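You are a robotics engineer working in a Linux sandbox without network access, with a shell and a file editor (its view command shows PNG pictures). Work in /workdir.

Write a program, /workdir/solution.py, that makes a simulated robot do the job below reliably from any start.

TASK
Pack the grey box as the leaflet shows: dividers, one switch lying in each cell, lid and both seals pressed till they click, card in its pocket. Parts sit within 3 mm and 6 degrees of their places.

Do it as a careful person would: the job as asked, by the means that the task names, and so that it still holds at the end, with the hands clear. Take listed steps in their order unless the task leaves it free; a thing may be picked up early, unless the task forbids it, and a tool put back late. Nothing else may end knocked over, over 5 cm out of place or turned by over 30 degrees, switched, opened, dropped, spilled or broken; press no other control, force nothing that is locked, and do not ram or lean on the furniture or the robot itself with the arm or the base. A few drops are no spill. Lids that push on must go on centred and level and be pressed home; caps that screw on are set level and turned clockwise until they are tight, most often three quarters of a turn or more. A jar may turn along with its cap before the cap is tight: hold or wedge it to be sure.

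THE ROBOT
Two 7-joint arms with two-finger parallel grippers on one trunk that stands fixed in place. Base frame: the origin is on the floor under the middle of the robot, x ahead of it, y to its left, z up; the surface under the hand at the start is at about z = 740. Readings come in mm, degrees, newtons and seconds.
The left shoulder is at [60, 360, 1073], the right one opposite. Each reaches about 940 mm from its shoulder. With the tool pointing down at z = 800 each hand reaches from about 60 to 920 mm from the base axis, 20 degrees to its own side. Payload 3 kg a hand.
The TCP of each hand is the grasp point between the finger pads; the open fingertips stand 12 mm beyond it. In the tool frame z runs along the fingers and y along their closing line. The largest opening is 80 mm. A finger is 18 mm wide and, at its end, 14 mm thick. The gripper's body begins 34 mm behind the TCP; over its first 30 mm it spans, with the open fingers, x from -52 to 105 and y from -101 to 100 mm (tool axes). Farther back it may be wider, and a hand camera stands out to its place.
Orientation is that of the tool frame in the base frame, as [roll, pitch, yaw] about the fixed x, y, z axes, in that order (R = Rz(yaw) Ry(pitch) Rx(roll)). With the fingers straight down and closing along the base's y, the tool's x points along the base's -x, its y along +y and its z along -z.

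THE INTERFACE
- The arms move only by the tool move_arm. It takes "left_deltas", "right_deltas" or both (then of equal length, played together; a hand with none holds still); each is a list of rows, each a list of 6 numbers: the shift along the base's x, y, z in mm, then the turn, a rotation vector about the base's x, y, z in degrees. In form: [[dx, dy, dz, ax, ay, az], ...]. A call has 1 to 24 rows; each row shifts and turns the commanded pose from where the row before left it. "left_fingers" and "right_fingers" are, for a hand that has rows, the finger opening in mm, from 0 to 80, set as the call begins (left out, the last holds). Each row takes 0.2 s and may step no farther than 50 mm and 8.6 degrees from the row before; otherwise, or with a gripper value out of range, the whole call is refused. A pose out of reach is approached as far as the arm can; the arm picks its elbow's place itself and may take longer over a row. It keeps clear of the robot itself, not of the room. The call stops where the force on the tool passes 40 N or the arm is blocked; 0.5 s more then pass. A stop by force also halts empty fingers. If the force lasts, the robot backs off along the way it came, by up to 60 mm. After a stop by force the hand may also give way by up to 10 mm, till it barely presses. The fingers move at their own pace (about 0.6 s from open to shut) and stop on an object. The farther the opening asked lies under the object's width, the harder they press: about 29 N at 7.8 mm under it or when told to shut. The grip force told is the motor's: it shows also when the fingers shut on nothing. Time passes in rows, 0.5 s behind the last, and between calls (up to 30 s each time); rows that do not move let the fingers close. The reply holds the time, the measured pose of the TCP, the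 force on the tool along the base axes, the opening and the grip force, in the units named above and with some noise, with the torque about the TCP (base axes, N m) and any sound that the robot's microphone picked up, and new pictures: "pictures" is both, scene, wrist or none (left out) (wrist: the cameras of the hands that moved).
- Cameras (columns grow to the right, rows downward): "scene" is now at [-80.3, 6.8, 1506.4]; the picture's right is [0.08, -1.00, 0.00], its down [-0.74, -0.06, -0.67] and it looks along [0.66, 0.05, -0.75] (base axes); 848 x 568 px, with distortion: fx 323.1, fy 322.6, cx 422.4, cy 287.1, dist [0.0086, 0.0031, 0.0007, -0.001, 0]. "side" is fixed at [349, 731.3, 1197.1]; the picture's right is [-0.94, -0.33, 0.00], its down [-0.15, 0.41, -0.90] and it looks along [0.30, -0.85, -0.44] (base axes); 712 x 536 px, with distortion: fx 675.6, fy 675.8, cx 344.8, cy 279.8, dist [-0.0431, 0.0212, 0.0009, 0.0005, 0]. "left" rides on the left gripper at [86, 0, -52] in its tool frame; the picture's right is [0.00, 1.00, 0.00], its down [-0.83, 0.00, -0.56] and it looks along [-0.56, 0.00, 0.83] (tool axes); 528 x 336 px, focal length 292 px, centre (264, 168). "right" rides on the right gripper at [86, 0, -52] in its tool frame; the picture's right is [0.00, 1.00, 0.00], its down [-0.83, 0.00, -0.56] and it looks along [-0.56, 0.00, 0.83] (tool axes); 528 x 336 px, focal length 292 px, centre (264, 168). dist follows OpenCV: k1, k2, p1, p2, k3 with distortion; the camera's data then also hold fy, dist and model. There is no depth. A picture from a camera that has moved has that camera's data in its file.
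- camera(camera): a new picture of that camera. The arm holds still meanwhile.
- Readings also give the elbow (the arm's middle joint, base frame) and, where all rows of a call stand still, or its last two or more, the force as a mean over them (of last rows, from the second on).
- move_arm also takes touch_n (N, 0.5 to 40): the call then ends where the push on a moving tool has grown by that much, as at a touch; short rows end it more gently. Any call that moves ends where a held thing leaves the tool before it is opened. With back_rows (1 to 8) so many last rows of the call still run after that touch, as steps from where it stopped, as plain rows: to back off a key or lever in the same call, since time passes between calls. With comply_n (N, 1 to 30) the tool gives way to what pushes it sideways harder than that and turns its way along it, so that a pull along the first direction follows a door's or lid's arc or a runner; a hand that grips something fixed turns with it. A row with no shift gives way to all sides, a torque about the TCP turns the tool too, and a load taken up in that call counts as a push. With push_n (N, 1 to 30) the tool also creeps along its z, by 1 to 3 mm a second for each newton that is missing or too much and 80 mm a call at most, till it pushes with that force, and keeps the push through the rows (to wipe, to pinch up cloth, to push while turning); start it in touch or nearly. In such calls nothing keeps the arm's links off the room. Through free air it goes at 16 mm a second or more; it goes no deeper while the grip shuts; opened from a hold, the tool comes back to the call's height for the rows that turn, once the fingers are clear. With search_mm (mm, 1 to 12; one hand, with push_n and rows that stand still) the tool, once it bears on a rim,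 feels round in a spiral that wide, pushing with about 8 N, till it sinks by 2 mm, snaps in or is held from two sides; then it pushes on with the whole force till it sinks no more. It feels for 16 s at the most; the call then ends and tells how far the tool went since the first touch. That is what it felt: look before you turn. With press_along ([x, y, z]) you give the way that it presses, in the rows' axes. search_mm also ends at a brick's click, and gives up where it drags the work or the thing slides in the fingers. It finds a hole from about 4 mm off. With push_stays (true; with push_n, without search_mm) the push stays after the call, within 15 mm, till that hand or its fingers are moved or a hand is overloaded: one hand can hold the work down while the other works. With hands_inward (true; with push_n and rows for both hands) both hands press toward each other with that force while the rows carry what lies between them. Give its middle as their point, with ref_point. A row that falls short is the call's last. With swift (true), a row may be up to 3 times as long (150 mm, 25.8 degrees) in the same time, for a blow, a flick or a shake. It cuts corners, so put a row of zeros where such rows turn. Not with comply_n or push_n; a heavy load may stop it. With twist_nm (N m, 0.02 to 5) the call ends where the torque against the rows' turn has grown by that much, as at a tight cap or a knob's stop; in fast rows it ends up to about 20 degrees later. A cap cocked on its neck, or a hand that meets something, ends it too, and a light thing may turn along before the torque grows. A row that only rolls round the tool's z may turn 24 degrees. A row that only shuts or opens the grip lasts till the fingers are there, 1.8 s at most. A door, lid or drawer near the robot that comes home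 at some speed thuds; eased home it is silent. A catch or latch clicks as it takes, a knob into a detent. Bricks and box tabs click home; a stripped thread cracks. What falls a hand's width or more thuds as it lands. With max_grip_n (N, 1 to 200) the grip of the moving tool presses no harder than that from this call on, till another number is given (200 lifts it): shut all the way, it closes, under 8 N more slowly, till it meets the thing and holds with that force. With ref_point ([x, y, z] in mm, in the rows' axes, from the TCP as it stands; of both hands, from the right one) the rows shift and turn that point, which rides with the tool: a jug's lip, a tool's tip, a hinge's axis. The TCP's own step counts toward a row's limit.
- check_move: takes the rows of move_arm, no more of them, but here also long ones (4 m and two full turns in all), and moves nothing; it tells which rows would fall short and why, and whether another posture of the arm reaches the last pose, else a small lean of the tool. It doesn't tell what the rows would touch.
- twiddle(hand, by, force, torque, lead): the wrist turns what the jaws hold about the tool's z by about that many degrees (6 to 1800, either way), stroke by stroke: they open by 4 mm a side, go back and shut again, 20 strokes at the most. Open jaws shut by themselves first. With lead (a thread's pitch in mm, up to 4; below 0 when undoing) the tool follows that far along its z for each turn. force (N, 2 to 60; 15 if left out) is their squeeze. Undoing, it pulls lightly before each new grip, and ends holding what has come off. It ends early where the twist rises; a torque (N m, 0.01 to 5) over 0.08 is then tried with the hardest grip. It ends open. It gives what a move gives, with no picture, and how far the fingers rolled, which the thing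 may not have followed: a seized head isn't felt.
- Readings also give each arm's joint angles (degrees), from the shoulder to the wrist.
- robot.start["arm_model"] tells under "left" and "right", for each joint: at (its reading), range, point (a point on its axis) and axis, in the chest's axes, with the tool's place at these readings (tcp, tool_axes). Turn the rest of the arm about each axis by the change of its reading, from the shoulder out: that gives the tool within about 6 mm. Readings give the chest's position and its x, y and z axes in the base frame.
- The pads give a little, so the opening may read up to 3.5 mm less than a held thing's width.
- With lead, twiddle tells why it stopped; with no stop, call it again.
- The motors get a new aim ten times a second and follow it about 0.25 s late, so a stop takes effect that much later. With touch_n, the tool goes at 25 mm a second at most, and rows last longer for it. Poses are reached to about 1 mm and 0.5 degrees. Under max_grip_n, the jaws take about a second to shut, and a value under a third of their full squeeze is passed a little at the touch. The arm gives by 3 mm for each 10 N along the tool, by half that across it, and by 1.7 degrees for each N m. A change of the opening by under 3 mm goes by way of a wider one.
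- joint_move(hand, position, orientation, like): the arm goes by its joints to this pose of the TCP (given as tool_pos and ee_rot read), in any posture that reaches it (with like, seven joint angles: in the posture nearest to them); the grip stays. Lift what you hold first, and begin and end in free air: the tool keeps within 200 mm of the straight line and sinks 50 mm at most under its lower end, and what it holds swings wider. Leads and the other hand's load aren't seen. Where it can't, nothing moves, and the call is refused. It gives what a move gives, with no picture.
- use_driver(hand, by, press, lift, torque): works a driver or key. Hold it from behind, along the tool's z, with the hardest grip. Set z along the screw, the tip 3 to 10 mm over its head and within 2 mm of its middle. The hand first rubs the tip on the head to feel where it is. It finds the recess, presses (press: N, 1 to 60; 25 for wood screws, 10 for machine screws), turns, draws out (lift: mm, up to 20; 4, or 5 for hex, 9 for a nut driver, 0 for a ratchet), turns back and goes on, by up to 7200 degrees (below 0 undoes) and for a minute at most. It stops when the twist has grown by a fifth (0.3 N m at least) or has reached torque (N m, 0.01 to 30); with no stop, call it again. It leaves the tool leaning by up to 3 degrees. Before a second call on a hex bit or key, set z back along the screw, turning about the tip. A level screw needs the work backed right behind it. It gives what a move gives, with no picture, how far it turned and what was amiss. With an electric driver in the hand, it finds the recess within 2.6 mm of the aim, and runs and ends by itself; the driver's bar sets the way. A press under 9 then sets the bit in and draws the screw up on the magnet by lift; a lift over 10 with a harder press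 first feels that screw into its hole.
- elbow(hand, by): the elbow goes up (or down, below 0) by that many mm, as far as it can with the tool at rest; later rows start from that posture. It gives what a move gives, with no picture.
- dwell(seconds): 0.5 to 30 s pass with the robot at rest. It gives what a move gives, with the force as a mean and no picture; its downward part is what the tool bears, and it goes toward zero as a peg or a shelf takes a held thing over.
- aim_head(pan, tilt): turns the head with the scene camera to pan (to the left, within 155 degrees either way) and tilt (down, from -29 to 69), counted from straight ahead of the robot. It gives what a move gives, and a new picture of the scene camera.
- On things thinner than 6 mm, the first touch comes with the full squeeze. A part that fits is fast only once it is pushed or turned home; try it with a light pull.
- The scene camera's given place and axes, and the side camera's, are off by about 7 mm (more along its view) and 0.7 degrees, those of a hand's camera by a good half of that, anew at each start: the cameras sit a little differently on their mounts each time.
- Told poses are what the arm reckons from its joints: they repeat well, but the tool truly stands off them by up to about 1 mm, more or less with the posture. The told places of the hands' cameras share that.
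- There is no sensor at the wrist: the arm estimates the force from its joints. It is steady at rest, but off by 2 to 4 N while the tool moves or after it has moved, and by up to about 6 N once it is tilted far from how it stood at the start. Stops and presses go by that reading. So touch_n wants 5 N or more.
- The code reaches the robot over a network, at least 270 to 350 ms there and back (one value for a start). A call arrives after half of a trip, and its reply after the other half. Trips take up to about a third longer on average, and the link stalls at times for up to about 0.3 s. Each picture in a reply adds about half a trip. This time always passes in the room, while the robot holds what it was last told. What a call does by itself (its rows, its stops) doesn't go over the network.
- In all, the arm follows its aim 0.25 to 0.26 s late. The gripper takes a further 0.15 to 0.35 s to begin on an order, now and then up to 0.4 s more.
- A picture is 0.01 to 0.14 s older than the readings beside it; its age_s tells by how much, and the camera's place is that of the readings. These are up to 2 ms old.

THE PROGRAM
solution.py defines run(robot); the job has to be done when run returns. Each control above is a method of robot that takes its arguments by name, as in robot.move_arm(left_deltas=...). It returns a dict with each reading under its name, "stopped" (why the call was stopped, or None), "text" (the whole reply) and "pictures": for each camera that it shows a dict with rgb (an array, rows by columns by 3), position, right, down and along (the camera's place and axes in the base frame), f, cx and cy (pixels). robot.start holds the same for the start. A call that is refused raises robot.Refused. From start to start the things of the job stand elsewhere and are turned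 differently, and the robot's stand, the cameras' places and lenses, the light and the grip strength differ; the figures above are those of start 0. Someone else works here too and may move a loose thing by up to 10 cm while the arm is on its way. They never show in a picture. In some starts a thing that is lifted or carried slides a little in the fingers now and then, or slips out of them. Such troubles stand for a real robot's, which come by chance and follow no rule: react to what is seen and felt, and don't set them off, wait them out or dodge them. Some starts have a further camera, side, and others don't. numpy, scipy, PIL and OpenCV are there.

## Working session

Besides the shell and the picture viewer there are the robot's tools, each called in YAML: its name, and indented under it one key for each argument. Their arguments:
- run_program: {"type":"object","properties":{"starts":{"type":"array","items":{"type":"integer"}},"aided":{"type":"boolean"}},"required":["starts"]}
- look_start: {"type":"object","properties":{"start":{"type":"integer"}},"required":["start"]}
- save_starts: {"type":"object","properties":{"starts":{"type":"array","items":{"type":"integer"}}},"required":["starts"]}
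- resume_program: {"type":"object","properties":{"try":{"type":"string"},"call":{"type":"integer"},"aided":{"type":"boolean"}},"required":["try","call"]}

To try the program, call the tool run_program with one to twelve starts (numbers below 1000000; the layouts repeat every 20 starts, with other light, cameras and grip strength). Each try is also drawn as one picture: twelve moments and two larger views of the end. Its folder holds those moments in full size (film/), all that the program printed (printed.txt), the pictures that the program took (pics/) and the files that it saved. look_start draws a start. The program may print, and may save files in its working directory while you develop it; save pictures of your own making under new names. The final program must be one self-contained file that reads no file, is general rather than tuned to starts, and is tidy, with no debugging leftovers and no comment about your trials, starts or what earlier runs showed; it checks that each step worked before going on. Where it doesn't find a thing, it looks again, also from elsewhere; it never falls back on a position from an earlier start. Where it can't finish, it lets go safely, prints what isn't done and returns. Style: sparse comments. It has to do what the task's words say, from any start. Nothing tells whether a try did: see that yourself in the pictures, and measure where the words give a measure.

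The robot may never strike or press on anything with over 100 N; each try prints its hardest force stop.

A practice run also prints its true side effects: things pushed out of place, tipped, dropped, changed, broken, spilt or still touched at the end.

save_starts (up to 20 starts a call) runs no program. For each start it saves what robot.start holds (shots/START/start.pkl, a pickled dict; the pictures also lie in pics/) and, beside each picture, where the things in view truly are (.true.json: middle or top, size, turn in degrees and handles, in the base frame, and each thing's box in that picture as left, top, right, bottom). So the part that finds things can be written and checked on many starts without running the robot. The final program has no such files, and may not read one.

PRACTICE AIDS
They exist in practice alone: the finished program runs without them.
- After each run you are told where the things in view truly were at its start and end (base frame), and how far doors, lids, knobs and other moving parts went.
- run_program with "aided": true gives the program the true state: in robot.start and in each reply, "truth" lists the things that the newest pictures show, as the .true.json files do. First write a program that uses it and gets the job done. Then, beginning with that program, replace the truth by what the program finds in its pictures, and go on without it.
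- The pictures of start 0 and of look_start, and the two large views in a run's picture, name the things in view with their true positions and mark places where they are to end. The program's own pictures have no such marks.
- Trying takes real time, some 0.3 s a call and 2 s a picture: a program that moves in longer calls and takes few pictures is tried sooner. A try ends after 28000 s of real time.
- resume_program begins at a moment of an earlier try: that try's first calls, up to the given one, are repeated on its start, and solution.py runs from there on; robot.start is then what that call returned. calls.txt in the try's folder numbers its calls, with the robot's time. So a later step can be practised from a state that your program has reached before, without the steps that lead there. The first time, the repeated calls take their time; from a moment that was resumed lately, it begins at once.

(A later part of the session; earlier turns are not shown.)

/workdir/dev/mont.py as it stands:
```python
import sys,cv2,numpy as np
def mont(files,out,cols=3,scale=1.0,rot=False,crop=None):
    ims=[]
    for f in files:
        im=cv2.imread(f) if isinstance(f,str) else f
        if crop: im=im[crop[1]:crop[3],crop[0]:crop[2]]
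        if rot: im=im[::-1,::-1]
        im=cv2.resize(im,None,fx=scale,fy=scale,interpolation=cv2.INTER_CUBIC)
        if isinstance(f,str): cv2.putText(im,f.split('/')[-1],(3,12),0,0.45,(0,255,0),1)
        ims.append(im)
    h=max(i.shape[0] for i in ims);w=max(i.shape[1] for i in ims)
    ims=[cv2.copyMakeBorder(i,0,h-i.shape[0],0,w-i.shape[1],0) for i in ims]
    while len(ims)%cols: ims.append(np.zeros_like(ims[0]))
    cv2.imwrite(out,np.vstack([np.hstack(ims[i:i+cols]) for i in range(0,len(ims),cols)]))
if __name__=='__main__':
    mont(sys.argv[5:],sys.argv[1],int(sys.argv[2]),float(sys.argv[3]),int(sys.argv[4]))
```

```bash
cd /workdir && cat src/f_bench.py src/g_plan.py
```

```text
# ---------------------------------------------------------------- what lies where

MARGINS = {0: 40, 1: 6, 2: 4, 4: 3, 8: 1}
TOUCHING = sum(MARGINS.values())


@cache
def hand_points(opening=0):
    """Points on the gripper's body, the camera and, given their opening, the fingers."""
    underside = list(itertools.product((-7, 7), range(-84, 85, 12), [-34]))
    points = np.vstack([hand_shape(opening).point, underside])
    return points if opening else points[points[:, 2] < -30]


class Bench:
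    """The box, the parts and the free table, as the hands' cameras have seen them."""

    CORNER, SIZE = np.array([100, -620]), np.array([1000, 1240])
    UNSEEN, HIDDEN, TAKEN, FREE = range(4)

    def __init__(self, arms):
        self.arms, self.parts = arms, []
        self.box = self.rack = self.measured_by = None
        self.ground = np.float32(np.dstack(np.meshgrid(*map(np.arange, self.SIZE))) + self.CORNER)
        self.sights = np.zeros(self.ground.shape[:2], np.uint8)

    def loose(self, kind):
        return [part for part in self.parts if part.kind is kind and not part.slot]

    def bodies(self, *but):
        """The shapes and poses of all that is known, but for the given parts or shapes."""
        known = [(part.shape, self.box @ part.place if part.slot else part.pose) for part in self.parts if part not in but]
        return known + [(shape, pose) for shape, pose in ((BOX, self.box), (RACK, self.rack))
                        if pose is not None and shape not in but]

    def shell(self):
        """The box with its dividers and lid as one shape, and all that may hide it."""
        fixed = [part for part in self.parts if part.slot and part.shape in (SHORT, LONG, LID)]
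        return joined(BOX, [(part.shape, part.place) for part in fixed]), self.bodies(BOX, *fixed)

    def over_box(self, part):
        return bool(np.all(abs(apply(inv(self.box), part.middle)[:2]) < (105, 70)))

    def other(self, arm):
        return self.arms[arm is self.arms[0]]

    def route(self, arm, goal, height=90):
        """The lowest way to the goal on which the hand and its load keep well above everything."""
        crowding, points = self.crowding(arm.load), hand_points(80)
        if arm.load:
            points = np.vstack([hand_points(arm.load.width), apply(inv(arm.load.grasp), arm.load.kind.footprint)])
        for level in np.arange(height, max(320, height + 1), 25):
            way = arm.way(goal, level)
            if all(crowding(apply(raised(pose, -10), points)) < 1 for pose in arm.path(*way[:2], 20)):
                break
        return way

    def park(self, arm):
        place = upright(500, 560 * arm.sign, TABLE + 270)
        if norm(step_between(arm.aim, place)) > 5:
            arm.go(*arm.way(place, 260))
            if abs(arm.joints[2]) > 35:
                arm.unwind()

    def use(self, arm):
        self.park(self.other(arm))
        if abs(arm.joints[2]) > 70 and not arm.load:
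            self.park(arm)

    def overlook(self, arm, x, y, height=300, heading=0.0):
        """A picture from above that has the given point of the table near its middle."""
        self.use(arm)
        pose = shift(x, y, TABLE + height - 52) @ turn(z=heading * arm.sign) @ shift(86 - 0.55 * height) @ DOWN
        crowding = self.crowding(arm.load)
        for _ in range(40):
            if arm.strain(pose) + crowding(apply(pose, hand_points(80))) < 8:
                break
            out = (pose[:3, 3] - arm.shoulder)[:2]
            pose = shift(*unit(out) * 15 * np.sign(400 - norm(out))) @ pose
        return arm.look(*self.route(arm, pose, height - 52), fingers=None if arm.load else 80)

    def circle(self, x, y):
        """Three pictures of a place from different sides."""
        arm = self.arms[int(y < 0)]
        return [self.overlook(arm, x, y, 190, heading) for heading in (0, -75, -150)]

    def spot(self, view, shape, near, radius, blinds):
        """The fits of all upright things of this shape that the view shows, best first."""
        found = []
        spread = (shape.radius / 20 + 1,) * 2 + (shape.radius / 25, 0.5, 0.5, 4)
        for score, pose in search(view, shape, np.eye(4), near, radius, blinds):
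            if score > 0.35:
                ways = (pose, pose @ turn(z=180)) if shape.solids[0] is BOX.solids[0] else (pose,)
                fit = max((Fit([view], shape, way, spread, blinds) for way in ways), key=lambda f: f.evidence)
                found.append((fit.support + score / 2, fit))
        return [fit for merit, fit in sorted(found, key=lambda entry: -entry[0]) if merit > 1.08]

    def find_box(self, arm):
        for x, y in ((610, -50), (520, -50), (720, -50), (600, 150), (600, -250)):
            view = self.overlook(arm, x, y, 380)
            fits = self.spot(view, self.shell()[0], (x, y), 300, [(arm.load.shape, arm.load.pose)] if arm.load else [])
            if fits:
                self.box = shift(*view.onto(fits[0].pose[:3, 3], TABLE)) @ turn(z=yaw_of(fits[0].pose))
                return
        raise Trouble('the box was not found')

    def measure_box(self, arm):
        """A picture of the whole box. Each arm has to measure for itself, since the two differ by a little."""
        for _ in range(2):
            view = self.overlook(arm, *self.box[:2, 3], 190)
            if self.track_box([view]):
                self.measured_by = arm
                return view
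            self.find_box(arm)
        raise Trouble('the box could not be measured')

    def calibrate(self, arm):
        self.use(arm)
        views, fits = [], []
        for heading, height in ((0, 120), (-75, 140), (-150, 130), (-110, 120), (-35, 140), (40, 130)):
            pose = upright(*self.box[:2, 3], TABLE + height, heading * arm.sign)
            while arm.strain(pose) > 9 and pose[0, 3] > 400:
                pose = shift(-10, 5 * arm.sign) @ pose
            views.append(arm.look(*arm.way(pose, 120), fingers=80))
            rough = Fit(views[-1:], BOX, self.box, (9, 9, 7, 0.4, 0.4, 1.5))
            fits.append(Fit(views[-1:], BOX, rough.pose, (3, 3, 3, 0.5, 0.5, 0.5)))
            note('calib', fits[-1].support, six_of(fits[-1].pose), fit=fits[-1])  # dev
            if fits[-1].support < 0.65:
                views, fits = [], []
                self.find_box(arm)
            if len(fits) == 3:
                self.box, self.measured_by = calibrate(arm, views, fits), arm
                note('mount', six_of(inv(MOUNT) @ arm.mount), six_of(self.box))  # dev
                return views
        raise Trouble('the box could not be measured')

    def survey(self):
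        self.find_box(self.arms[1])
        views = []
        for arm in self.arms[::-1]:
            views += self.calibrate(arm)
            x, y = self.box[:2, 3] + (0, 20 + 160 * arm.sign)
            views += [self.overlook(arm, x + ahead, y) for ahead in (110, -30, -170)]
        self.find_rack(views)
        for view in views:
            for kind in (BOX_LID, DOOR_SWITCH, PUSH_SEAL):
                self.discover(view, kind)
        for view in views:
            self.chart(view)

    def discover(self, view, kind):
        """Adds the upright parts of this kind that the view shows and that are not yet known."""
        for fit in self.spot(view, kind.shape, *view.field, self.bodies()):
            part = Part(kind, fit.pose)
            if all(norm(part.middle - other.middle) > kind.shape.radius for other in self.loose(kind)):
                note('found', kind.name, fit.support, six_of(fit.pose), fit=fit)  # dev
                self.parts.append(part)

    def find_rack(self, views):
        """The dividers stand in a row behind the card."""
        fits = []
        for view in views:
            for near in view.blobs('pink', TABLE + 30):
                for _, pose in search(view, CARD, shift(z=3), near, 25)[:1]:
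                    fits += [Fit([view], FULL_RACK, raised(pose, -3) @ turn(z=yaw), (4, 4, 1, 0.5, 0.5, 4), self.bodies())
                             for yaw in (0, 180)]
        best = max(fits, key=lambda fit: fit.evidence, default=None)
        note('rack', [(round(f.support, 2), f.count) for f in fits])  # dev
        if best and best.support > 0.6:
            self.rack = shift(*best.pose[:2, 3], TABLE) @ turn(z=yaw_of(best.pose))
            kinds = {kind.shape: kind for kind in (KANBAN, SHORT_DIVIDER, LONG_DIVIDER)}
            self.parts += [Part(kinds[shape], self.rack @ shift(0, behind, 3)) for shape, behind in RACK_ROWS]

    def inspect(self, kind, place, last=None):
        """Looks closely at a place. Gives the part of this kind that lies there and was not yet known, if any."""
        count, views = len(self.loose(kind)), self.circle(*place)
        if norm(place - self.box[:2, 3]) < 130 and not self.track_box(views) and kind is not BOX_LID:
            self.measure_box(views[0].arm)
        if kind.racked and self.rack is None:
            self.find_rack(views)
        merit, fit = 1, last is not None and Fit(views, kind.shape, last, (4, 4, 2, 3, 3, 5), self.bodies())
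        if not fit or fit.support < 0.74 or fit.count < 80:
            merit, fit = locate(views, kind.shape, place, 110 + kind.shape.radius, self.bodies(), self.cluttered)
        if merit > 0.8 and len(self.loose(kind)) == count:
            note('located', kind.name, merit, fit.support, six_of(inv(self.box) @ fit.pose), fit=fit)  # dev
            pose = right_way_up(views, fit.pose) if kind is KANBAN and 20 < tilt_of(fit.pose) < 160 else fit.pose
            self.parts.append(Part(kind, kind.tidied(pose, self.box)))
        for view in views:
            if len(self.loose(kind)) == count:
                self.discover(view, kind)
        for part in self.loose(kind)[count:]:
            around = norm(self.ground - part.middle[:2]) < kind.shape.radius + 30
            self.sights[around & (self.sights == self.TAKEN)] = self.UNSEEN
            for view in views:
                self.chart(view)
            return part

    def seek(self, kind, last=None):
        """Finds one more part of this kind. Looks about its last pose first and then all over the table."""
        near = apply(self.box if last is None else last, kind.shape.middle)[:2]
        places = self.box[:2, 3] + np.array(list(itertools.product((-160, 20), (-300, -100, 100, 300))))
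        for place in [near, *places[np.argsort(norm(places - near))]]:
            if part := self.inspect(kind, place, last):
                return part
        raise Trouble(f'a {kind.name} is missing')

    def chart(self, view):
        """Notes where the view shows bare table, the yellow tape included."""
        pixels = view.project(np.insert(self.ground, 2, TABLE, axis=2))
        shown = ~view.covered([view.fingers])
        shown, known, blue, yellow = (sample(np.uint8(mask & shown), pixels, how=cv2.INTER_NEAREST) for mask in (
            shown, view.covered(self.bodies()), view.paints['blue'] > 0.5, view.paints['yellow'] > 0.5))
        tape = yellow & ~known & cv2.morphologyEx(blue | known, cv2.MORPH_CLOSE, np.ones((25, 25)))
        free = cv2.morphologyEx(blue | tape, cv2.MORPH_CLOSE, np.ones((9, 9)))
        sights = np.select([free > 0, known > 0, shown > 0], [self.FREE, self.HIDDEN, self.TAKEN], self.UNSEEN)
        self.sights = np.maximum(self.sights, np.uint8(sights))

    def cells(self, points):
        column, row = np.moveaxis(np.int32(np.clip(points[..., :2] - self.CORNER + 0.5, 0, self.SIZE - 1)), -1, 0)
        return row, column

    def patches(self, *sights):
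        """Where the table looks so, leaving out specks."""
        return cv2.morphologyEx(np.uint8(np.isin(self.sights, sights)), cv2.MORPH_OPEN, np.ones((13, 13))) > 0

    def cluttered(self, points):
        return self.patches(self.TAKEN)[self.cells(points)]

    def surroundings(self, clutter):
        """The heights of all that is not known or free: a sloping leaflet at the back, clutter, and a kerb in front."""
        free = self.patches(self.FREE)
        if not free.any():
            return np.zeros_like(self.sights)
        x, middle = self.ground[..., 0], abs(self.ground[:, 0, 1] - self.box[1, 3]) < 150
        edge, foot = np.median(x[0, free[middle].argmax(1)]), np.max(x * free, axis=1)
        foot = np.maximum(foot, np.median(foot[middle]) - 50)[:, None]
        things = np.where(x < edge + 10, 3, clutter) * (self.patches(self.UNSEEN, self.TAKEN) & (x < foot - 2))
        return np.uint8(np.maximum(np.clip(1.75 * (x - foot), 0, 255), things))

    def heights(self, but=None, clutter=45):
        heights = self.surroundings(clutter)
        solids = [apply(pose, solid.corners) for shape, pose in self.bodies(but) for solid in shape.solids]
        for corners in sorted(solids, key=lambda c: c[:, 2].max()):
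            fill(heights, corners[:, :2] - self.CORNER, corners[:, 2].max() - TABLE)
        return heights

    def crowding(self, but=None):
        """Gives a function that adds up a cost for each of the margins round things that some points break.

        Clutter of unknown height is kept away from, but counts as touched only low down.
        """
        likely, sure = self.heights(but), self.heights(but, clutter=10)
        layers = np.dstack([cv2.dilate(likely, cv2.getStructuringElement(cv2.MORPH_ELLIPSE, (2 * margin + 1,) * 2))
                            if margin else sure for margin in MARGINS])

        def cost(points):
            depths = np.max(layers[self.cells(points)] + (TABLE - points[:, 2:]), axis=0)
            return ramp(depths, -1.5, 0) @ list(MARGINS.values()) + max(depths[0], 0)

        return cost

    def clearings(self, part):
        """Points near the box where there may be room to set the part down."""
        room = cv2.distanceTransform(np.uint8(self.heights(part) == 0), cv2.DIST_L2, 5)
        points = self.ground[::25, ::25][room[::25, ::25] > part.kind.footprint[:, 1].max() + 18]
        return points[np.argsort(norm(points - self.box[:2, 3] + (80, 0)))[:80]]

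    def track(self, views, part):
        """Measures a part anew; tells whether it is still about where it was. A packed part may be hidden."""
        pose = self.box @ part.place if part.slot else part.pose
        play, lean = 0.5 if part.slot and part.kind.racked else 4, 3 if part.kind is KANBAN else 0.3
        frame = shift(*apply(pose, part.shape.middle * (1, 1, 0))) @ turn(z=yaw_of(pose))
        fit = Fit(views, part.shape, pose, (play, play, 0.6, lean, 0.3, 0.75 * play), self.bodies(part), frame)
        note('track', part.kind.name, fit.support, fit.count, fit.x, fit=fit)  # dev
        part.pose = fit.pose if fit.support > 0.62 else pose
        return fit.support > 0.62 or bool(part.slot) and fit.count < 40

    def track_box(self, views, play=3.0, adopt=True):
        shell, blinds = self.shell()
        fit = Fit(views, shell, self.box, (play, play, 0.7, 0.15, 0.15, play / 3), blinds)
        note('box', play, fit.support, fit.count, fit.x, fit=fit)  # dev
        if fit.support > 0.6 and adopt:
            self.box = levelled(fit.pose, (0, 0, 40))
        if views[0].arm is not self.measured_by:
            self.measured_by = None
        return fit.support > 0.6


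# ---------------------------------------------------------------- choosing a hand, a hold and a way

# goal is where the part is brought: a place in the box, or else a pose. hold is the other hand's in a handover.
Move = namedtuple('Move', 'cost how goal hold', defaults=[None])
Plan = namedtuple('Plan', 'cost arm hold move', defaults=[None])
AWKWARD, DETOUR, HANDOVER, SHUFFLE = 12, 2, 15, 45


def cheapest(options):
    return sorted((option for option in options if option.cost < np.inf), key=lambda option: option.cost)


def gap_between(first, second):
    """How near two hands come to each other as they reach for the same part and leave it."""
    gaps = []
    for a, b in ((first, second), (second, first)):
        swept = np.vstack([hand_points(b.width + b.room) - (0, 0, back) for back in (0, 15, 45)])
        gaps.append(hand_shape(a.width).clearance(apply(inv(a.grasp) @ b.grasp, swept)).min())
    return min(gaps)


class Planner:
    """Weighs the ways to bring a part to a slot: straight, by way of the table, or by way of the other hand."""

    def __init__(self, bench, part, slot, crowding):
        self.bench, self.part, self.kind, self.slot, self.crowding = bench, part, part.kind, slot, crowding
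        self.known_stops = {}

    def effort(self, arm, tool, opening=0):
        cost = arm.strain(tool) + (180 - tilt_of(tool)) / 12
        crowding = self.crowding(apply(tool, hand_points(opening))) if cost < np.inf else 0
        return cost + crowding if crowding < TOUCHING + 3 else np.inf

    def taking(self, arm, hold, pose):
        return hold.cost + self.effort(arm, pose @ hold.grasp, hold.width + hold.room)

    def takings(self, holds):
        return cheapest(Plan(self.taking(arm, hold, self.part.pose) + 2 * self.part.tried.count(id(hold)), arm, hold)
                        for hold in holds for arm in self.bench.arms)

    def packings(self, arm, hold):
        return cheapest(Move(self.effort(arm, self.bench.box @ place @ hold.grasp), 'pack', place)
                        for place in self.slot.places)

    @cached_property
    def stopovers(self):
        """Upright poses on the table, each with the cost of packing the part from there."""
        lasts = [plan for arm in self.bench.arms for plan in cheapest(
            Plan(move.cost + hold.cost, arm, hold, move) for hold in self.kind.grasps for move in self.packings(arm, hold))[:2]]
        stops = []
        for (x, y), yaw in itertools.product(self.bench.clearings(self.part), range(0, 360, 30)):
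            pose = shift(x, y, TABLE) @ turn(z=yaw + yaw_of(self.bench.box))
            cost = min((last.move.cost + self.taking(last.arm, last.hold, pose) for last in lasts), default=np.inf)
            cost += self.crowding(apply(raised(pose, 2), self.kind.footprint)) + norm((x, y) - self.part.middle[:2]) / 300
            stops.append(Move(cost + DETOUR, 'set down', pose))
        return [stop for stop in cheapest(stops) if stop.cost < 40]

    def stops(self, arm, hold):
        key = arm, hold.grasp.tobytes()
        if key not in self.known_stops:
            best = []
            for stop in self.stopovers if self.kind.stands and tilt_of(hold.grasp) > 128 else ():
                if best and stop.cost + 1 > best[0].cost:
                    break
                effort = self.effort(arm, stop.goal @ hold.grasp, hold.width + 10)
                best = cheapest(best + [stop._replace(cost=stop.cost + effort)])[:1]
            self.known_stops[key] = best
        return self.known_stops[key]

    def meeting(self, arm, hold, second):
        """The cost and the pose at which both hands reach the part, each from its own side."""
        mine, theirs = hold.grasp[:3, 2], second.grasp[:3, 2]
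        way = np.eye(4)
        way[:3, :3] = Rotation.align_vectors([(0, 0, -1), (0, -arm.sign, 0)], [
            unit(mine + theirs - 0.1 * hold.grasp[:3, 0]), unit(mine - theirs)])[0].as_matrix()
        poses = [shift(x, 0, TABLE + 160) @ turn(z=yaw) @ way @ shift(*-self.part.shape.middle)
                 for x in (500, 580) for yaw in (0, 20, -20, 40, -40, 60, -60)]
        costs = [self.effort(arm, pose @ hold.grasp) + self.effort(self.bench.other(arm), pose @ second.grasp) for pose in poses]
        return min(costs), poses[np.argmin(costs)]

    def handovers(self, arm, hold):
        taker, moves = self.bench.other(arm), []
        for second in self.kind.holds:
            if tilt_of(second.grasp) < 128 or second.room < 10 or hold.grasp[:3, 2] @ second.grasp[:3, 2] > 0.3:
                continue
            gap = gap_between(hold, second)
            if gap > 3:
                cost, pose = self.meeting(arm, hold, second)
                cost += HANDOVER + second.cost + 10 * ramp(gap, 12, 3)
                ends = self.packings(taker, second) if self.kind.fits(second.grasp) else self.stops(taker, second)
                moves += [Move(cost + end.cost, 'hand over', pose, second) for end in ends[:1]]
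        return moves

    def shuffles(self, arm, hold):
        """Ways to lay the part, tilted as it is, where there is more room."""
        part = self.part
        centred = shift(*-part.middle[:2], -apply(part.pose, part.shape.corners)[:, 2].min()) @ part.pose
        poses = [shift(x, y, TABLE) @ turn(z=yaw) @ centred for x, y in self.bench.clearings(part) for yaw in range(0, 360, 45)]
        return [Move(SHUFFLE + self.effort(arm, raised(pose, 4) @ hold.grasp, 80)
                     + 2 * self.crowding(apply(raised(pose, 2), part.shape.point)), 'set down', pose) for pose in poses]

    def moves(self, arm, hold, may_pack):
        """What a hand can do with the part in this hold, cheapest first."""
        moves = self.packings(arm, hold) if may_pack and self.kind.fits(hold.grasp) else []
        yield from (move for move in moves if move.cost < AWKWARD)
        moves = [move for move in moves if move.cost >= AWKWARD] + self.stops(arm, hold) + self.shuffles(arm, hold)
        yield from cheapest(moves + (self.handovers(arm, hold) if may_pack else []))[:12]

    def drags(self, goal):
        """Ways to drag the part to the goal, with the shut fingers pressed on its top."""
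        part, plans = self.part, []
        corners = apply(part.pose, part.shape.corners)
        top = shift(*corners[corners[:, 2] > corners[:, 2].max() - 1.5].mean(0)) @ turn(z=yaw_of(part.pose))
        for arm, x, y, yaw in itertools.product(self.bench.arms, (0, -8, 8), (0, -5, 5), range(0, 360, 30)):
            grasp = inv(part.pose) @ top @ upright(x, y, 12.5, yaw)
            cost = max(self.effort(arm, pose @ grasp, 1) for pose in (part.pose, goal))
            cost += abs(wrap(yaw - 90, 180)) / 25 + (abs(x) + 3 * abs(y)) / 5 + (arm is not self.bench.measured_by)
            plans.append(Plan(cost, arm, Hold(grasp, 0), Move(cost, 'drag', goal)))
        return cheapest(plans)[:4]

    @cached_property
    def corrections(self):
        """Drags for a switch that lies in the cell, but not quite in its place."""
        goal = self.bench.box @ self.slot.places[0]
        near = np.all(abs(step_between(goal, self.part.pose)) < (15, 15, 3, 13, 13, 35))
        return self.drags(goal) if near and self.kind is DOOR_SWITCH else []

    def freeings(self, cost):
        """Drags to where it would cost clearly less than this to take the part."""
        def unhindered(step):
            shares = np.arange(1, 0.1, -12 / norm(step[:2]))
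            return all(self.crowding(apply(raised(stepped(part.pose, share * step), 2), core)) < TOUCHING for share in shares)

        def rated(step):
            goal = stepped(part.pose, step)
            costs = [hold.cost + self.crowding(apply(goal @ hold.grasp, hand_points(hold.width + hold.room))) for hold in holds]
            return Move(min(costs, default=np.inf) + norm(step) / 15, 'drag', goal)

        part = self.part
        core = 0.93 * part.shape.point + 0.07 * part.shape.middle
        holds = [hold for hold in self.kind.holds if tilt_of(part.pose @ hold.grasp) > 150]
        steps = np.random.default_rng(part.corrections).normal(size=(5000, 6)) * (18, 18, 0, 0, 0, 18)
        moves = cheapest(map(rated, itertools.islice(filter(unhindered, steps), 250)))
        return [plan for move in moves[:5] if move.cost + 5 < cost for plan in self.drags(move.goal)]

    @cached_property
    def direct(self):
        return self.corrections or cheapest(plan._replace(cost=plan.cost + move.cost, move=move)
                                            for plan in self.takings(self.kind.grasps)
                                            for move in self.packings(plan.arm, plan.hold)[:1])

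    def plans(self):
        """Ways to go about the part, best first, each with the move that would follow."""
        yield from (plan for plan in self.direct[:6] if plan.cost < AWKWARD or self.corrections)
        plans, takings = [plan for plan in self.direct if plan.cost >= AWKWARD], self.takings(self.kind.holds)
        easiest = min([plan.cost for plan in takings] + [TOUCHING])
        if easiest > AWKWARD:
            yield from self.freeings(easiest)
        for rank, plan in enumerate(takings[:60]):
            moves = (self.stops(plan.arm, plan.hold) + (self.shuffles(plan.arm, plan.hold) if rank < 2 else [])
                     + (self.handovers(plan.arm, plan.hold) if rank < 12 and tilt_of(self.part.pose) > 20 else []))
            plans += [plan._replace(cost=plan.cost + move.cost, move=move) for move in cheapest(moves)[:1]]
        yield from cheapest(plans)[:20]
```

```bash
cd /workdir && cat src/h_task.py; cat dev/l3.py; cat dev/logger.py; cat dev/restore.py dev/x8.py
```

```text
# ---------------------------------------------------------------- the job

class Packer:
    def __init__(self, robot):
        self.arms = [Arm(robot, 'left'), Arm(robot, 'right')]
        self.bench = Bench(self.arms)
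        self.part = self.slot = None
        self.audited = False

    def todo(self):
        return [slot for slot in LEAFLET if not any(part.slot is slot for part in self.bench.parts)]

    def work(self):
        self.bench.survey()
        tries, trouble = Counter(), Trouble('a part does not stay in its place')
        while self.todo():
            kind = self.todo()[0].kind
            tries[len(self.todo())] += 1
            if max(tries.values()) > 30:
                raise trouble
            if not self.bench.loose(kind):
                self.bench.seek(kind)
            try:
                if self.part:
                    self.recover()
                elif kind is BOX_LID and not self.audited:
                    self.audit()
                else:
                    self.advance()
            except Trouble as latest:
                trouble = latest
                note('TROUBLE', trouble)  # dev

    def choose(self):
        """The planner for the easiest of the parts that are due, once all of their kind are shared out to slots."""
        bench, due = self.bench, self.todo()[0]
        parts = bench.loose(due.kind)
        crowdings = [bench.crowding(part) for part in parts]
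        planners = np.array([[Planner(bench, part, slot, crowding) for part, crowding in zip(parts, crowdings)]
                             for slot in self.todo()[:len(parts)] if slot.kind is due.kind])
        costs = np.array([[min([plan.cost for plan in p.direct] + [AWKWARD + 5]) for p in row] for row in planners])
        costs = costs * [[1 + 0.2 * (row[0].slot.step == due.step)] for row in planners]
        pairs = [pair for pair in zip(*linear_sum_assignment(costs)) if planners[pair].slot.step == due.step]
        settled = {p.part for p in planners.flat if p.corrections}
        strays = [p for p in planners.flat if bench.over_box(p.part) and p.part not in settled and p.slot.step == due.step]
        return min(strays, key=lambda p: norm(p.part.middle - (bench.box @ p.slot.places[0])[:3, 3]),
                   default=planners[min(pairs, key=lambda pair: costs[pair])])

    def advance(self):
        """Packs one part of the leaflet's present step, or brings it into a better place."""
        planner = self.choose()
        part, self.part, self.slot, self.audited = planner.part, planner.part, planner.slot, False
        for plan in planner.plans():
            note('PLAN', part.kind.name, plan.move.how, plan.cost, plan.arm.side, six_of(part.pose)[[0, 1, 5]], six_of(plan.move.goal)[[0, 1, 5]], 'hold', plan.hold.width, yaw_of(plan.hold.grasp @ DOWN).round(), norm(lean_of(part.pose @ plan.hold.grasp)).round())  # dev
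            self.bench.use(plan.arm)
            start, end = part.pose @ plan.hold.grasp, self.goal_of(plan.move) @ plan.hold.grasp
            if plan.arm.reaches(start @ shift(z=-70), start, raised(start, 60), raised(end, 60), end):
                if self.bench.measured_by is not plan.arm and not self.bench.over_box(part):
                    self.bench.measure_box(plan.arm)
                if plan.move.how == 'drag':
                    self.drag(plan.arm, part, plan.hold.grasp, plan.move.goal)
                    return
                self.pick(plan.arm, part, plan.hold)
                self.bring(part)
                self.part = None
                return
        raise Trouble(f'a {part.kind.name} is out of reach')

    def goal_of(self, move):
        return self.bench.box @ move.goal if move.how == 'pack' else move.goal

    def bring(self, part, may_pack=True):
        """Goes on with a held part, as it now sits in the fingers, until the hands are empty."""
        for _ in range(6):
            arm = next((arm for arm in self.arms if arm.load), None)
            if not arm:
                return
            self.bench.use(arm)
            planner = Planner(self.bench, part, self.slot, self.bench.crowding(part))
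            move = next((move for move in planner.moves(arm, Hold(part.grasp, part.width), may_pack)
                         if arm.reaches(*arm.way(self.goal_of(move) @ part.grasp, 90))), None)
            if not move:
                break
            note('MOVE', move.how, move.cost, arm.side, six_of(move.goal))  # dev
            {'pack': self.pack, 'set down': self.set_down, 'hand over': self.hand_over}[move.how](arm, part, move)
        raise Trouble(f'no way was found for a {part.kind.name}')

    def recover(self):
        self.bring(self.part, may_pack=False)
        part, self.part = self.part, None
        self.find_again(part)

    def find_again(self, part):
        self.bench.parts.remove(part)
        found = self.bench.seek(part.kind, part.pose)
        found.tried, found.corrections = part.tried, part.corrections
        self.admit(found)

    def admit(self, part):
        """Counts a part as packed if it lies well within the tolerance of a free place."""
        part.slot = None
        share = min((0.6 if part.kind is DOOR_SWITCH else 0.75) + 0.1 * part.corrections, 1)
        for slot in self.todo():
            for place in slot.places if slot.kind is part.kind and not part.kind.presses else ():
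                off = step_between(*(pose @ shift(*part.shape.middle) for pose in (self.bench.box @ place, part.pose)))
                if norm(off) < 15: note('ADMIT', part.kind.name, six_of(inv(self.bench.box @ place) @ part.pose))  # dev
                if max(norm(off[:3] / (3, 3, 5)), norm(off[3:] / 6)) < share:
                    part.slot, part.place = slot, place
                    return
        part.corrections += self.bench.over_box(part)

    def audit(self):
        """A last look at the switches before the lid hides them."""
        bench = self.bench
        views = bench.circle(*bench.box[:2, 3])
        if not bench.track_box(views):
            bench.measure_box(views[0].arm)
            return
        self.audited = True
        for part in [part for part in bench.parts if part.slot and part.kind is DOOR_SWITCH]:
            self.check(views, part)

    def drag(self, arm, part, grasp, goal):
        start = part.pose @ grasp
        step = step_between(start, goal @ grasp) * (1, 1, 0, 0, 0, 1)
        arm.go(*self.bench.route(arm, raised(start, 45)), fingers=0, rest=2)
        touched = arm.feel(raised(start, 7)) or arm.feel(raised(start, -5), force=5, pace=2)
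        if touched and (arm.pose - start)[2, 3] < 5:
            pressed = raised(arm.aim, -1.4)
            arm.go(pressed, stepped(pressed, step), pace=2, rest=2)
            part.pose = stepped(start, step) @ inv(grasp)
        arm.go(raised(arm.aim, 4), raised(arm.aim, 45), pace=10)

    def pick(self, arm, part, hold):
        bench = self.bench
        lookout = part.pose @ hold.grasp @ shift(z=-70)
        if hold.width <= 3:
            lookout = min((upright(*part.middle + (0, 0, 85), arm.twist(lookout)[0] + aside) for aside in (70, -70)), key=arm.strain)
        view = arm.look(*bench.route(arm, raised(lookout, max(0, TABLE + 90 - lookout[2, 3]))), fingers=80)
        if bench.over_box(part):
            bench.track_box([view], 1.5)
        if not bench.track([view], part):
            raise Trouble(f'a {part.kind.name} is not where it was')
        bench.chart(view)
        part.tried.append(id(hold))
        self.seize(arm, part, hold)
        part.tried.clear()
        arm.go(raised(arm.aim, 40 if bench.over_box(part) else 20), pace=7)

    def seize(self, arm, part, hold):
        tool = part.pose @ hold.grasp
        arm.go(tool @ shift(z=-70), tool @ shift(z=-45), fingers=hold.width + hold.room, rest=2)
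        if not (arm.feel(tool @ shift(z=-15)) or arm.feel(tool)) or norm(step_between(tool, arm.pose)[:3]) < 2.5:
            if part.kind.racked and hold.width > 3:
                arm.feel(tool @ shift(z=6), force=5, pace=2)
            opening = arm.grip(0, 8 if part.kind is KANBAN and hold.width > 3 else 200)
            note('   grip', opening, arm.force)  # dev
            if max(hold.width - 2.5, hold.width / 4) < opening < hold.width + 1.5:
                along_pads = six_of(inv(tool) @ arm.pose) * (1, 0, 1, 0, 1, 0)
                part.grasp, part.width, arm.load = hold.grasp @ nudge(along_pads), hold.width, part
                return
            arm.grip(max(opening + 4, hold.width + hold.room))
        arm.go(arm.aim @ shift(z=-70), pace=20)
        raise Trouble(f'the fingers missed a {part.kind.name}')

    def measure(self, view, part):
        """Finds how a part sits in the fingers, between which it may have slid or swung."""
        def fitted(pitch, spread):
            pads = view.tool @ shift(z=6)
            return Fit([view], part.shape, pads @ turn(y=pitch) @ shift(z=-6) @ inv(part.grasp), spread, frame=pads)

        slide = {PUSH_SEAL: 0.4, KANBAN: 2.5}.get(part.kind, 1)
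        fit = fitted(0, (slide, 0.5, 0.3, 0.3, 1, 0.3))
        note('held', part.kind.name, fit.support, fit.count, fit.x, view.opening, fit=fit)  # dev
        swung = [fitted(pitch, (1.5 * slide, 0.5, 3, 0.3, 8, 0.3)) for pitch in (0, 15, -15, 30, -30)]
        fit = max([fit] + [f for f in swung if f.support > fit.support + 0.15], key=lambda f: f.evidence)
        if fit in swung: note('  SWUNG', fit.support, fit.count, six_of(inv(view.tool) @ fit.pose @ part.grasp), fit=fit)  # dev
        part.pose, part.grasp = fit.pose, inv(fit.pose) @ view.tool

    def carry(self, arm, part, pose):
        view = arm.look(*self.bench.route(arm, pose @ part.grasp), pace=30)
        self.measure(view, part)
        return view

    def lower(self, arm, part, goal, stages):
        for x, y, height in stages:
            if arm.feel(raised(goal @ shift(x, y) @ part.grasp, height)):
                break

    def set_down(self, arm, part, move):
        self.carry(arm, part, raised(move.goal, 55))
        self.lower(arm, part, move.goal, descent(25, 10, -1.5))
        if part.kind.racked and tilt_of(move.goal) < 1:
            arm.press(12)
        arm.release()
        arm.go(arm.aim @ shift(z=-45), pace=15)

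    def hand_over(self, arm, part, move):
        self.carry(arm, part, move.goal)
        taker = self.bench.other(arm)
        taker.go(*taker.way(part.pose @ move.hold.grasp @ shift(z=-150), 200))
        self.seize(taker, part, move.hold)
        arm.release()
        arm.go(arm.aim @ shift(z=-150), pace=25)
        self.bench.measure_box(taker)

    def insert(self, arm, part, goal):
        """Lowers a part into its seat; tells whether it got there."""
        def gap():
            return (arm.pose - goal @ part.grasp)[2, 3]

        self.lower(arm, part, goal, part.kind.stages)
        note('   gap', gap())  # dev
        if part.kind in (SHORT_DIVIDER, LONG_DIVIDER) and gap() < 14:
            arm.press(12)
        if part.kind in (BOX_LID, KANBAN) and 2 < gap() < 14:
            arm.press(7)
        if gap() < (7 if part.kind is PUSH_SEAL else 3):
            return True
        arm.go(raised(arm.aim, part.kind.hover - gap()), pace=8)
        return False

    def snap(self, arm, goal):
        """Presses on a seal with the shut fingers, since they would meet the lid first if they held it."""
        top = goal[:3, 3] + (0, 0, SEAL.corners[:, 2].max())
        arm.go(shift(*top - arm.aim[:3, 3] + (0, 0, 9)) @ arm.aim @ shift(z=-12), fingers=0, rest=3)
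        if not arm.click(PUSH_SEAL.presses):
            arm.go(raised(arm.aim, 35), pace=15)
            raise Trouble('a seal did not click')

    def pack(self, arm, part, move):
        bench, kind, place = self.bench, part.kind, move.goal
        seat = place @ self.slot.lean
        for offset in ((0, 0), (0, 0), (0.9, 0.4), (-0.9, -0.4), (0.9, -0.4), (-0.9, 0.4)):
            view = self.carry(arm, part, shift(-110 * (kind is BOX_LID), 0, kind.hover) @ bench.box @ seat)
            if not kind.fits(part.grasp):
                return
            arm.clicked = False
            if bench.track_box([view], 0.8, adopt=kind is not DOOR_SWITCH):
                if kind is BOX_LID:
                    arm.go(raised(bench.box @ seat @ part.grasp, kind.hover), pace=30)
                if self.insert(arm, part, bench.box @ seat @ shift(*offset)):
                    break
            if kind is not BOX_LID:
                bench.measure_box(arm)
        else:
            if kind is DOOR_SWITCH:
                bench.inspect(kind, (bench.box @ place)[:2, 3])
            bench.measured_by = None
            raise Trouble(f'a {kind.name} does not go in')
        if kind is BOX_LID and not arm.click(kind.presses):
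            raise Trouble('the lid did not click')
        arm.release(3.4 if kind is DOOR_SWITCH else 8)
        arm.go(arm.aim @ shift(z=-16), pace=8)
        if kind is PUSH_SEAL:
            self.snap(arm, bench.box @ place)
        part.slot, part.place, self.part = self.slot, place, None
        arm.go(raised(arm.aim, 30), pace=15)
        view = bench.measure_box(arm)
        note('DONE', kind.name)  # dev
        if not kind.presses:
            self.check([view], part)

    def check(self, views, part):
        if self.bench.track(views, part):
            self.admit(part)
        else:
            self.find_again(part)

    def finish(self):
        with suppress(Trouble):
            self.bring(self.part, may_pack=False)
        for arm in self.arms:
            with suppress(Trouble):
                if arm.load:
                    arm.feel(raised(arm.aim, arm.table - arm.aim[2, 3]))
                    arm.release()
                self.bench.park(arm)


def run(robot):
    packer = Packer(robot)
    try:
        packer.work()
    except (Trouble, robot.Refused) as trouble:
        steps = dict.fromkeys(slot.step for slot in packer.todo())
        print(f'Stopped: {trouble}. Not done: {", ".join(steps)}.')
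    packer.finish()
# locate test set: (run, last call of a circle, state call, KIND, index of packed switch to forget or None)
from off import *
import off
off.note=lambda *a,**k:None
C=[('043_start1',3,6,'DOOR_SWITCH',None),('043_start1',10,10,'DOOR_SWITCH',None),('043_start1',17,17,'DOOR_SWITCH',None)]
for d in ['039_start2','039_start3','039_start4','039_start5','033_start0']:
    N=[n.split() for n in open(f'/workdir/runs/{d}/notes.txt')]; c=[k for k,v in Counter(n[0] for n in N if n[1:3]==['track','switch']).items() if v>=6][0]
    C+=[(d,int(c),int(c),'DOOR_SWITCH',k) for k in range(int(d[-1])%2,6,2)]
for a in sys.argv[1:]:
    d,c,K=a.split(':'); C=[x for x in C if len(x)==6]+[(d,int(c),int(c)-1,K,None,1)]
for d,c,st,K,k,*_ in C:
    kind=globals()[K]; LOG,FITS,arms,V,idx=loadrun(d); P=state(d,st); b=P.bench
    views=[V[i] for i in [i for i in idx if i<=c][-3:]]
    for v in views: v.arm.mount=[x for x in P.arms if x.side==v.arm.side][0].mount
    if k is None: b.parts=[p for p in b.parts if p.slot or not b.over_box(p)]
    else: b.parts.remove([p for p in b.parts if p.kind is kind][k])
    place=np.mean([v.field[0][:2] for v in views],0); b.track_box(views)
    t=time.time(); m,f=locate(views,kind.shape,place,110+kind.shape.radius,b.bodies(),b.cluttered)
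    T=[t_ for i in range(c-3,c+1) for t_ in LOG[i][2].get('truth',[]) if kind.name in t_['name'].replace('switch cover','')]
    if not f: print(d,c,k,'none'); continue
    mid=apply(f.pose,kind.shape.middle); tr=min(T,key=lambda x:norm(mid-x['centre']))
    print(d,c,k,'%.0fs merit %.2f sup %.2f n %d | err %.1f tilt %d/%d yaw %d'%(time.time()-t,m,f.support,f.count,norm(mid-tr['centre']),tilt_of(f.pose),tr['tilt'],wrap(yaw_of(f.pose)-tr['yaw'])))


# ---- development only
import pickle, time, traceback
np.set_printoptions(precision=2, suppress=True, linewidth=220)
MAXCALLS = 900; LOG = []; FITS = []; NOTES = []
def note(*a, fit=None):
    NOTES.append(f'{len(LOG) - 1} ' + ' '.join(f'{x:.2f}' if isinstance(x, (float, np.floating)) else str(x) for x in a))
    if fit is not None:
        name = [k for k, v in globals().items() if v is fit.shape] or ['BOX'] * (a[0] == 'box')
        for view, _ in fit.sights: FITS.append((view.call, name[0] if name else None, fit.pose, view.arm.mount, NOTES[-1]))
_vinit = View.__init__
def _vi(self, arm, picture):
    _vinit(self, arm, picture); self.call = len(LOG) - 1
View.__init__ = _vi
STATES = {}; _P = []
_pinit = Packer.__init__
def _pi(self, robot): _pinit(self, robot); _P.append(self)
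Packer.__init__ = _pi
def _name(x): return [k for k, v in globals().items() if v is x and k.isupper()][0]
def _index(L, x): return next((i for i, y in enumerate(L) if y is x), None)
def _snapshot():
    if _P:
        P = _P[0]; b = P.bench
        STATES[len(LOG) - 1] = dict(box=b.box, rack=b.rack, arms=[(a.mount, a.table, a.aim) for a in P.arms], loads=[_index(b.parts, a.load) for a in P.arms], part=_index(b.parts, P.part), slot=_index(LEAFLET, P.slot),
            parts=[(_name(p.kind), _index(LEAFLET, p.slot), {k: v for k, v in vars(p).items() if k not in ('kind', 'shape', 'slot', 'tried')}) for p in b.parts])
class Logged:
    def __init__(self, robot):
        self._r = robot; self.start = robot.start; self.Refused = robot.Refused
        self._keep('start', {}, robot.start)
    def _keep(self, name, kw, out):
        o = dict(out)
        o['pictures'] = {k: {**v, 'rgb': cv2.imencode('.png', v['rgb'])[1]} for k, v in (out.get('pictures') or {}).items()}
        LOG.append((name, kw, o))
        extra = {k: v for k, v in out.items() if (k not in self.start or k == 'heard') and k != 'truth' and 'mean force' not in k and 'joints allow' not in k and 'stopped in' not in k and 'so far' not in k}
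        if name != 'check_move' and (extra or out.get('stopped')): note('   !!', (out.get('stopped') or '').replace('the force on the tool changed by as much as was asked; the commanded pose now lies on the row\'s line, as far along as the tool got', 'touch'), extra or '')
    def __getattr__(self, name):
        def call(**kw):
            _snapshot()
            if len(LOG) > MAXCALLS or len(LOG) - max([int(n.split()[0]) for n in NOTES if 'DONE' in n or 'SABOTAGE' in n] + [0]) > 170: raise _Enough()
            out = getattr(self._r, name)(**kw); self._keep(name, kw, out); return out
        return call
class _Enough(BaseException): pass
_run = _full_run = run
def run(robot):
    t = time.process_time()
    try:
        _run(Logged(robot))
    except _Enough:
        pass
    except Exception:
        print(traceback.format_exc()[-700:])
    finally:
        _snapshot(); pickle.dump((STATES, _P and cv2.imencode('.png', _P[0].bench.sights)[1]), open('states.pkl', 'wb'))
        pickle.dump((LOG, FITS), open('log.pkl', 'wb')); open('notes.txt', 'w').write('\n'.join(NOTES) + '\n')
        print('; '.join(n[:60] for n in NOTES if 'TROUBLE' in n).replace('TROUBLE ', '')[:500])
        print('cpu %.0f s, calls %d' % (time.process_time() - t, len(LOG)))


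def restore(P, d, call):
    S, free = pickle.load(open(f'/workdir/runs/{d}/states.pkl', 'rb')); s = S[call]; b = P.bench; b.box = s['box']; b.rack = s.get('rack')
    b.sights = cv2.imdecode(free, 0) if free.shape != (620, 500) else cv2.resize(np.uint8(free), (1000, 1240), interpolation=cv2.INTER_NEAREST)
    for a, t in zip(P.arms, s['arms']): a.mount, a.table, a.aim = t
    def part(k, slot, v):
        p = Part(globals()[k], None); vars(p).update(v); p.slot = None if slot is None else LEAFLET[slot]; return p
    if 'parts' not in s:
        s['parts'] = [(k, None, v) for k, v in s['loose']] + [(k, [i for i, l in enumerate(LEAFLET) if norm(l.places[0][:3, 3] - v['place'][:3, 3]) < 1][0], v) for k, v in s['packed']]
        if s['shell'] == 'CLOSED_BOX': s['parts'].append(('BOX_LID', 9, dict(place=LEAFLET[9].places[0], pose=b.box @ LEAFLET[9].places[0])))
    b.parts = [part(*x) for x in s['parts']]
    for a, i in zip(P.arms, s['loads']): a.load = None if i is None else b.parts[i]
    if any(a.load for a in P.arms) and 'part' in s: P.part, P.slot = b.parts[s['part']], LEAFLET[s['slot']]
    b.survey = lambda: None
    return P
def _run(robot): experiment(restore(Packer(robot), *RESUME))
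RESUME = ('039_start1', 111)
def experiment(P):
    b = P.bench; P.admit(b.seek(DOOR_SWITCH))
    LEAFLET[5:] = []
    P.work(); P.finish()
```

```bash
cd /workdir/dev && cat ed.py && cat off.py | head -70 && nproc && time python3 l3.py
```

```text
import re
def sub(f,a,b):
    p='/workdir/src/'+f; s=open(p).read(); assert s.count(a)==1,(f,a,s.count(a)); open(p,'w').write(s.replace(a,b))
def redef(f,name,text):
    """replace a def/class (any indent) by text"""
    p='/workdir/src/'+f; L=open(p).read().split('\n')
    I=[i for i,l in enumerate(L) if re.match(r'\s*(def|class) '+name+r'\b',l)]; assert len(I)==1,(name,I)
    i=I[0]; ind=len(L[i])-len(L[i].lstrip()); j=i+1
    while j<len(L) and (not L[j].strip() or len(L[j])-len(L[j].lstrip())>ind): j+=1
    while not L[j-1].strip(): j-=1
    new=text.strip('\n').split('\n') if text.strip() else []
    if not new:
        while not L[i-1].strip(): i-=1
    open(p,'w').write('\n'.join(L[:i]+new+L[j:]))
import sys,glob,pickle,json,time; sys.path.insert(0,'/workdir/dev')
for f in sorted(glob.glob('/workdir/src/*.py')): exec(compile(open(f).read(),f,'exec'))
from mont import mont
np.set_printoptions(precision=2,suppress=True,linewidth=200)
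def truth(s): return json.load(open(f'/workdir/shots/{s%20}/pics/000_scene.true.json'))['things']
def tpose(s,name):
    return [shift(*t['centre'][:2],t['foot_top_z'][0])@turn(z=t['yaw'])@shift(0,6*('grey' in name)) for t in truth(s) if name in t['name']]
class R: pass
def loadrun(d):
    LOG,FITS=pickle.load(open(f'/workdir/runs/{d}/log.pkl','rb'))
    r=R(); r.start=LOG[0][2]; arms={s:Arm(r,s) for s in('left','right')}; views={}
    class Lazy(dict):
        def __missing__(self,i):
            o=LOG[i][2]; s=[k for k in o['pictures'] if k in arms][0]; p=o['pictures'][s]; arms[s].read(o)
            rgb=cv2.imdecode(p['rgb'],1); v=View(arms[s],{**p,'rgb':rgb}); v.rgb=rgb; v.call=i; self[i]=v; return v
    idx=[i for i,(n,k,o) in enumerate(LOG) if i and o['pictures']]
    return LOG,FITS,arms,Lazy(),idx
def draw(v,objs,k=1,crop=None,txt=''):
    im=cv2.resize(v.rgb[:,:,::-1],None,fx=k,fy=k,interpolation=cv2.INTER_CUBIC)
    for sh,T in objs:
        idx=sh.edges_from(apply(inv(T),v.eye));P=apply(T,sh.point[idx])
        for u in (v.project(P)+.5)*k-.5:
            if abs(u).max()<5000: cv2.circle(im,(int(round(u[0]*4)),int(round(u[1]*4))),2,(0,255,0),-1,cv2.LINE_AA,2)
    if crop: im=im[crop[1]*k:crop[3]*k,crop[0]*k:crop[2]*k].copy()
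    cv2.putText(im,f'{v.call} {txt}',(3,12),0,0.45,(255,0,255),1)
    return im
def note(*a,fit=None): print(*[f'{x:.2f}' if isinstance(x,float) else x for x in a])
class End(BaseException): pass
class Replay:
    class Refused(Exception): pass
    def __init__(s,d,upto=10**9):
        s.LOG=pickle.load(open(f'/workdir/runs/{d}/log.pkl','rb'))[0]; s.i=0; s.upto=min(upto,len(s.LOG)-1); s.start=s.dec(0); global RP; RP=s; s.views={}
    def dec(s,i):
        o=dict(s.LOG[i][2]); o['pictures']={k:{**p,'rgb':cv2.imdecode(p['rgb'],1)} for k,p in o['pictures'].items()}; return o
    def __getattr__(s,name):
        def call(**kw):
            if s.i<s.upto and name=='check_move' and s.LOG[s.i+1][0]!=name: return {}
            s.i+=1
            while s.i<=s.upto and s.LOG[s.i][0]=='check_move'!=name: s.i+=1
            if s.i>s.upto or s.LOG[s.i][0]!=name: raise End()
            return s.dec(s.i)
        return call
RP=None
_vinit=View.__init__
def _vi(self,arm,picture):
    _vinit(self,arm,picture); self.rgb=picture['rgb']
    if RP: self.call=RP.i; RP.views[RP.i]=self
View.__init__=_vi
def replay(d,upto=10**9,quiet=True):
    global note
    n=note
    if quiet: note=lambda *a,**k:None
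    r=Replay(d,upto); P=Packer(r)
    try: P.work()
    except End: pass
    except Exception as e: print('replay ended',repr(e))
    note=n
    return P,r.views
def state(d,call=None):
    S,free=pickle.load(open(f'/workdir/runs/{d}/states.pkl','rb'))
    if call is None: call=min(k for k in S if len(S[k].get('loose',S[k].get('parts'))))
    exec(open('/workdir/dev/restore.py').read(),globals())
    return restore(Packer(Replay(d)),d,call)
def hmap(b):
    h=b.heights(); return cv2.applyColorMap(np.uint8(np.clip(h.T[::-1,::-1]*3.,0,255)),cv2.COLORMAP_JET)
class Loose(Replay):
    """only pictures are replayed in order"""
    def __getattr__(s,name):
        def call(**kw):
            if name=='check_move': return {}
2
043_start1 3 None 4s merit 0.98 sup 0.80 n 304 | err 0.6 tilt 179/180 yaw 0
043_start1 10 None 4s merit 0.74 sup 0.52 n 192 | err 10.0 tilt 105/180 yaw -131
043_start1 17 None 3s merit 1.03 sup 0.81 n 355 | err 0.4 tilt 179/180 yaw 0
039_start2 194 0 4s merit 0.74 sup 0.54 n 430 | err 5.9 tilt 6/0 yaw -8
039_start2 194 2 4s merit 0.85 sup 0.61 n 354 | err 15.0 tilt 68/0 yaw 1
039_start2 194 4 4s merit 1.09 sup 0.87 n 363 | err 1.4 tilt 1/0 yaw 0
039_start3 211 1 4s merit 1.09 sup 0.88 n 380 | err 0.8 tilt 1/0 yaw 0
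039_start3 211 3 4s merit 1.08 sup 0.88 n 387 | err 1.1 tilt 1/0 yaw 0
039_start3 211 5 4s merit 1.03 sup 0.82 n 371 | err 1.3 tilt 2/0 yaw 0
039_start4 213 0 4s merit 0.98 sup 0.78 n 415 | err 1.2 tilt 1/0 yaw 0
039_start4 213 2 4s merit 0.93 sup 0.73 n 427 | err 1.4 tilt 1/0 yaw 0
039_start4 213 4 4s merit 0.63 sup 0.46 n 403 | err 13.3 tilt 80/0 yaw -69
039_start5 246 1 4s merit 1.08 sup 0.86 n 379 | err 0.3 tilt 1/0 yaw 0
039_start5 246 3 4s merit 1.12 sup 0.92 n 301 | err 0.4 tilt 0/0 yaw 0
039_start5 246 5 4s merit 1.07 sup 0.88 n 351 | err 1.4 tilt 1/0 yaw 0
033_start0 272 0 4s merit 0.67 sup 0.46 n 446 | err 17.4 tilt 75/0 yaw -6
033_start0 272 2 4s merit 1.03 sup 0.81 n 411 | err 1.9 tilt 1/0 yaw 0
033_start0 272 4 4s merit 1.01 sup 0.81 n 377 | err 1.2 tilt 1/0 yaw 0
real	1m22.145s
user	2m12.938s
sys	0m4.774s
```

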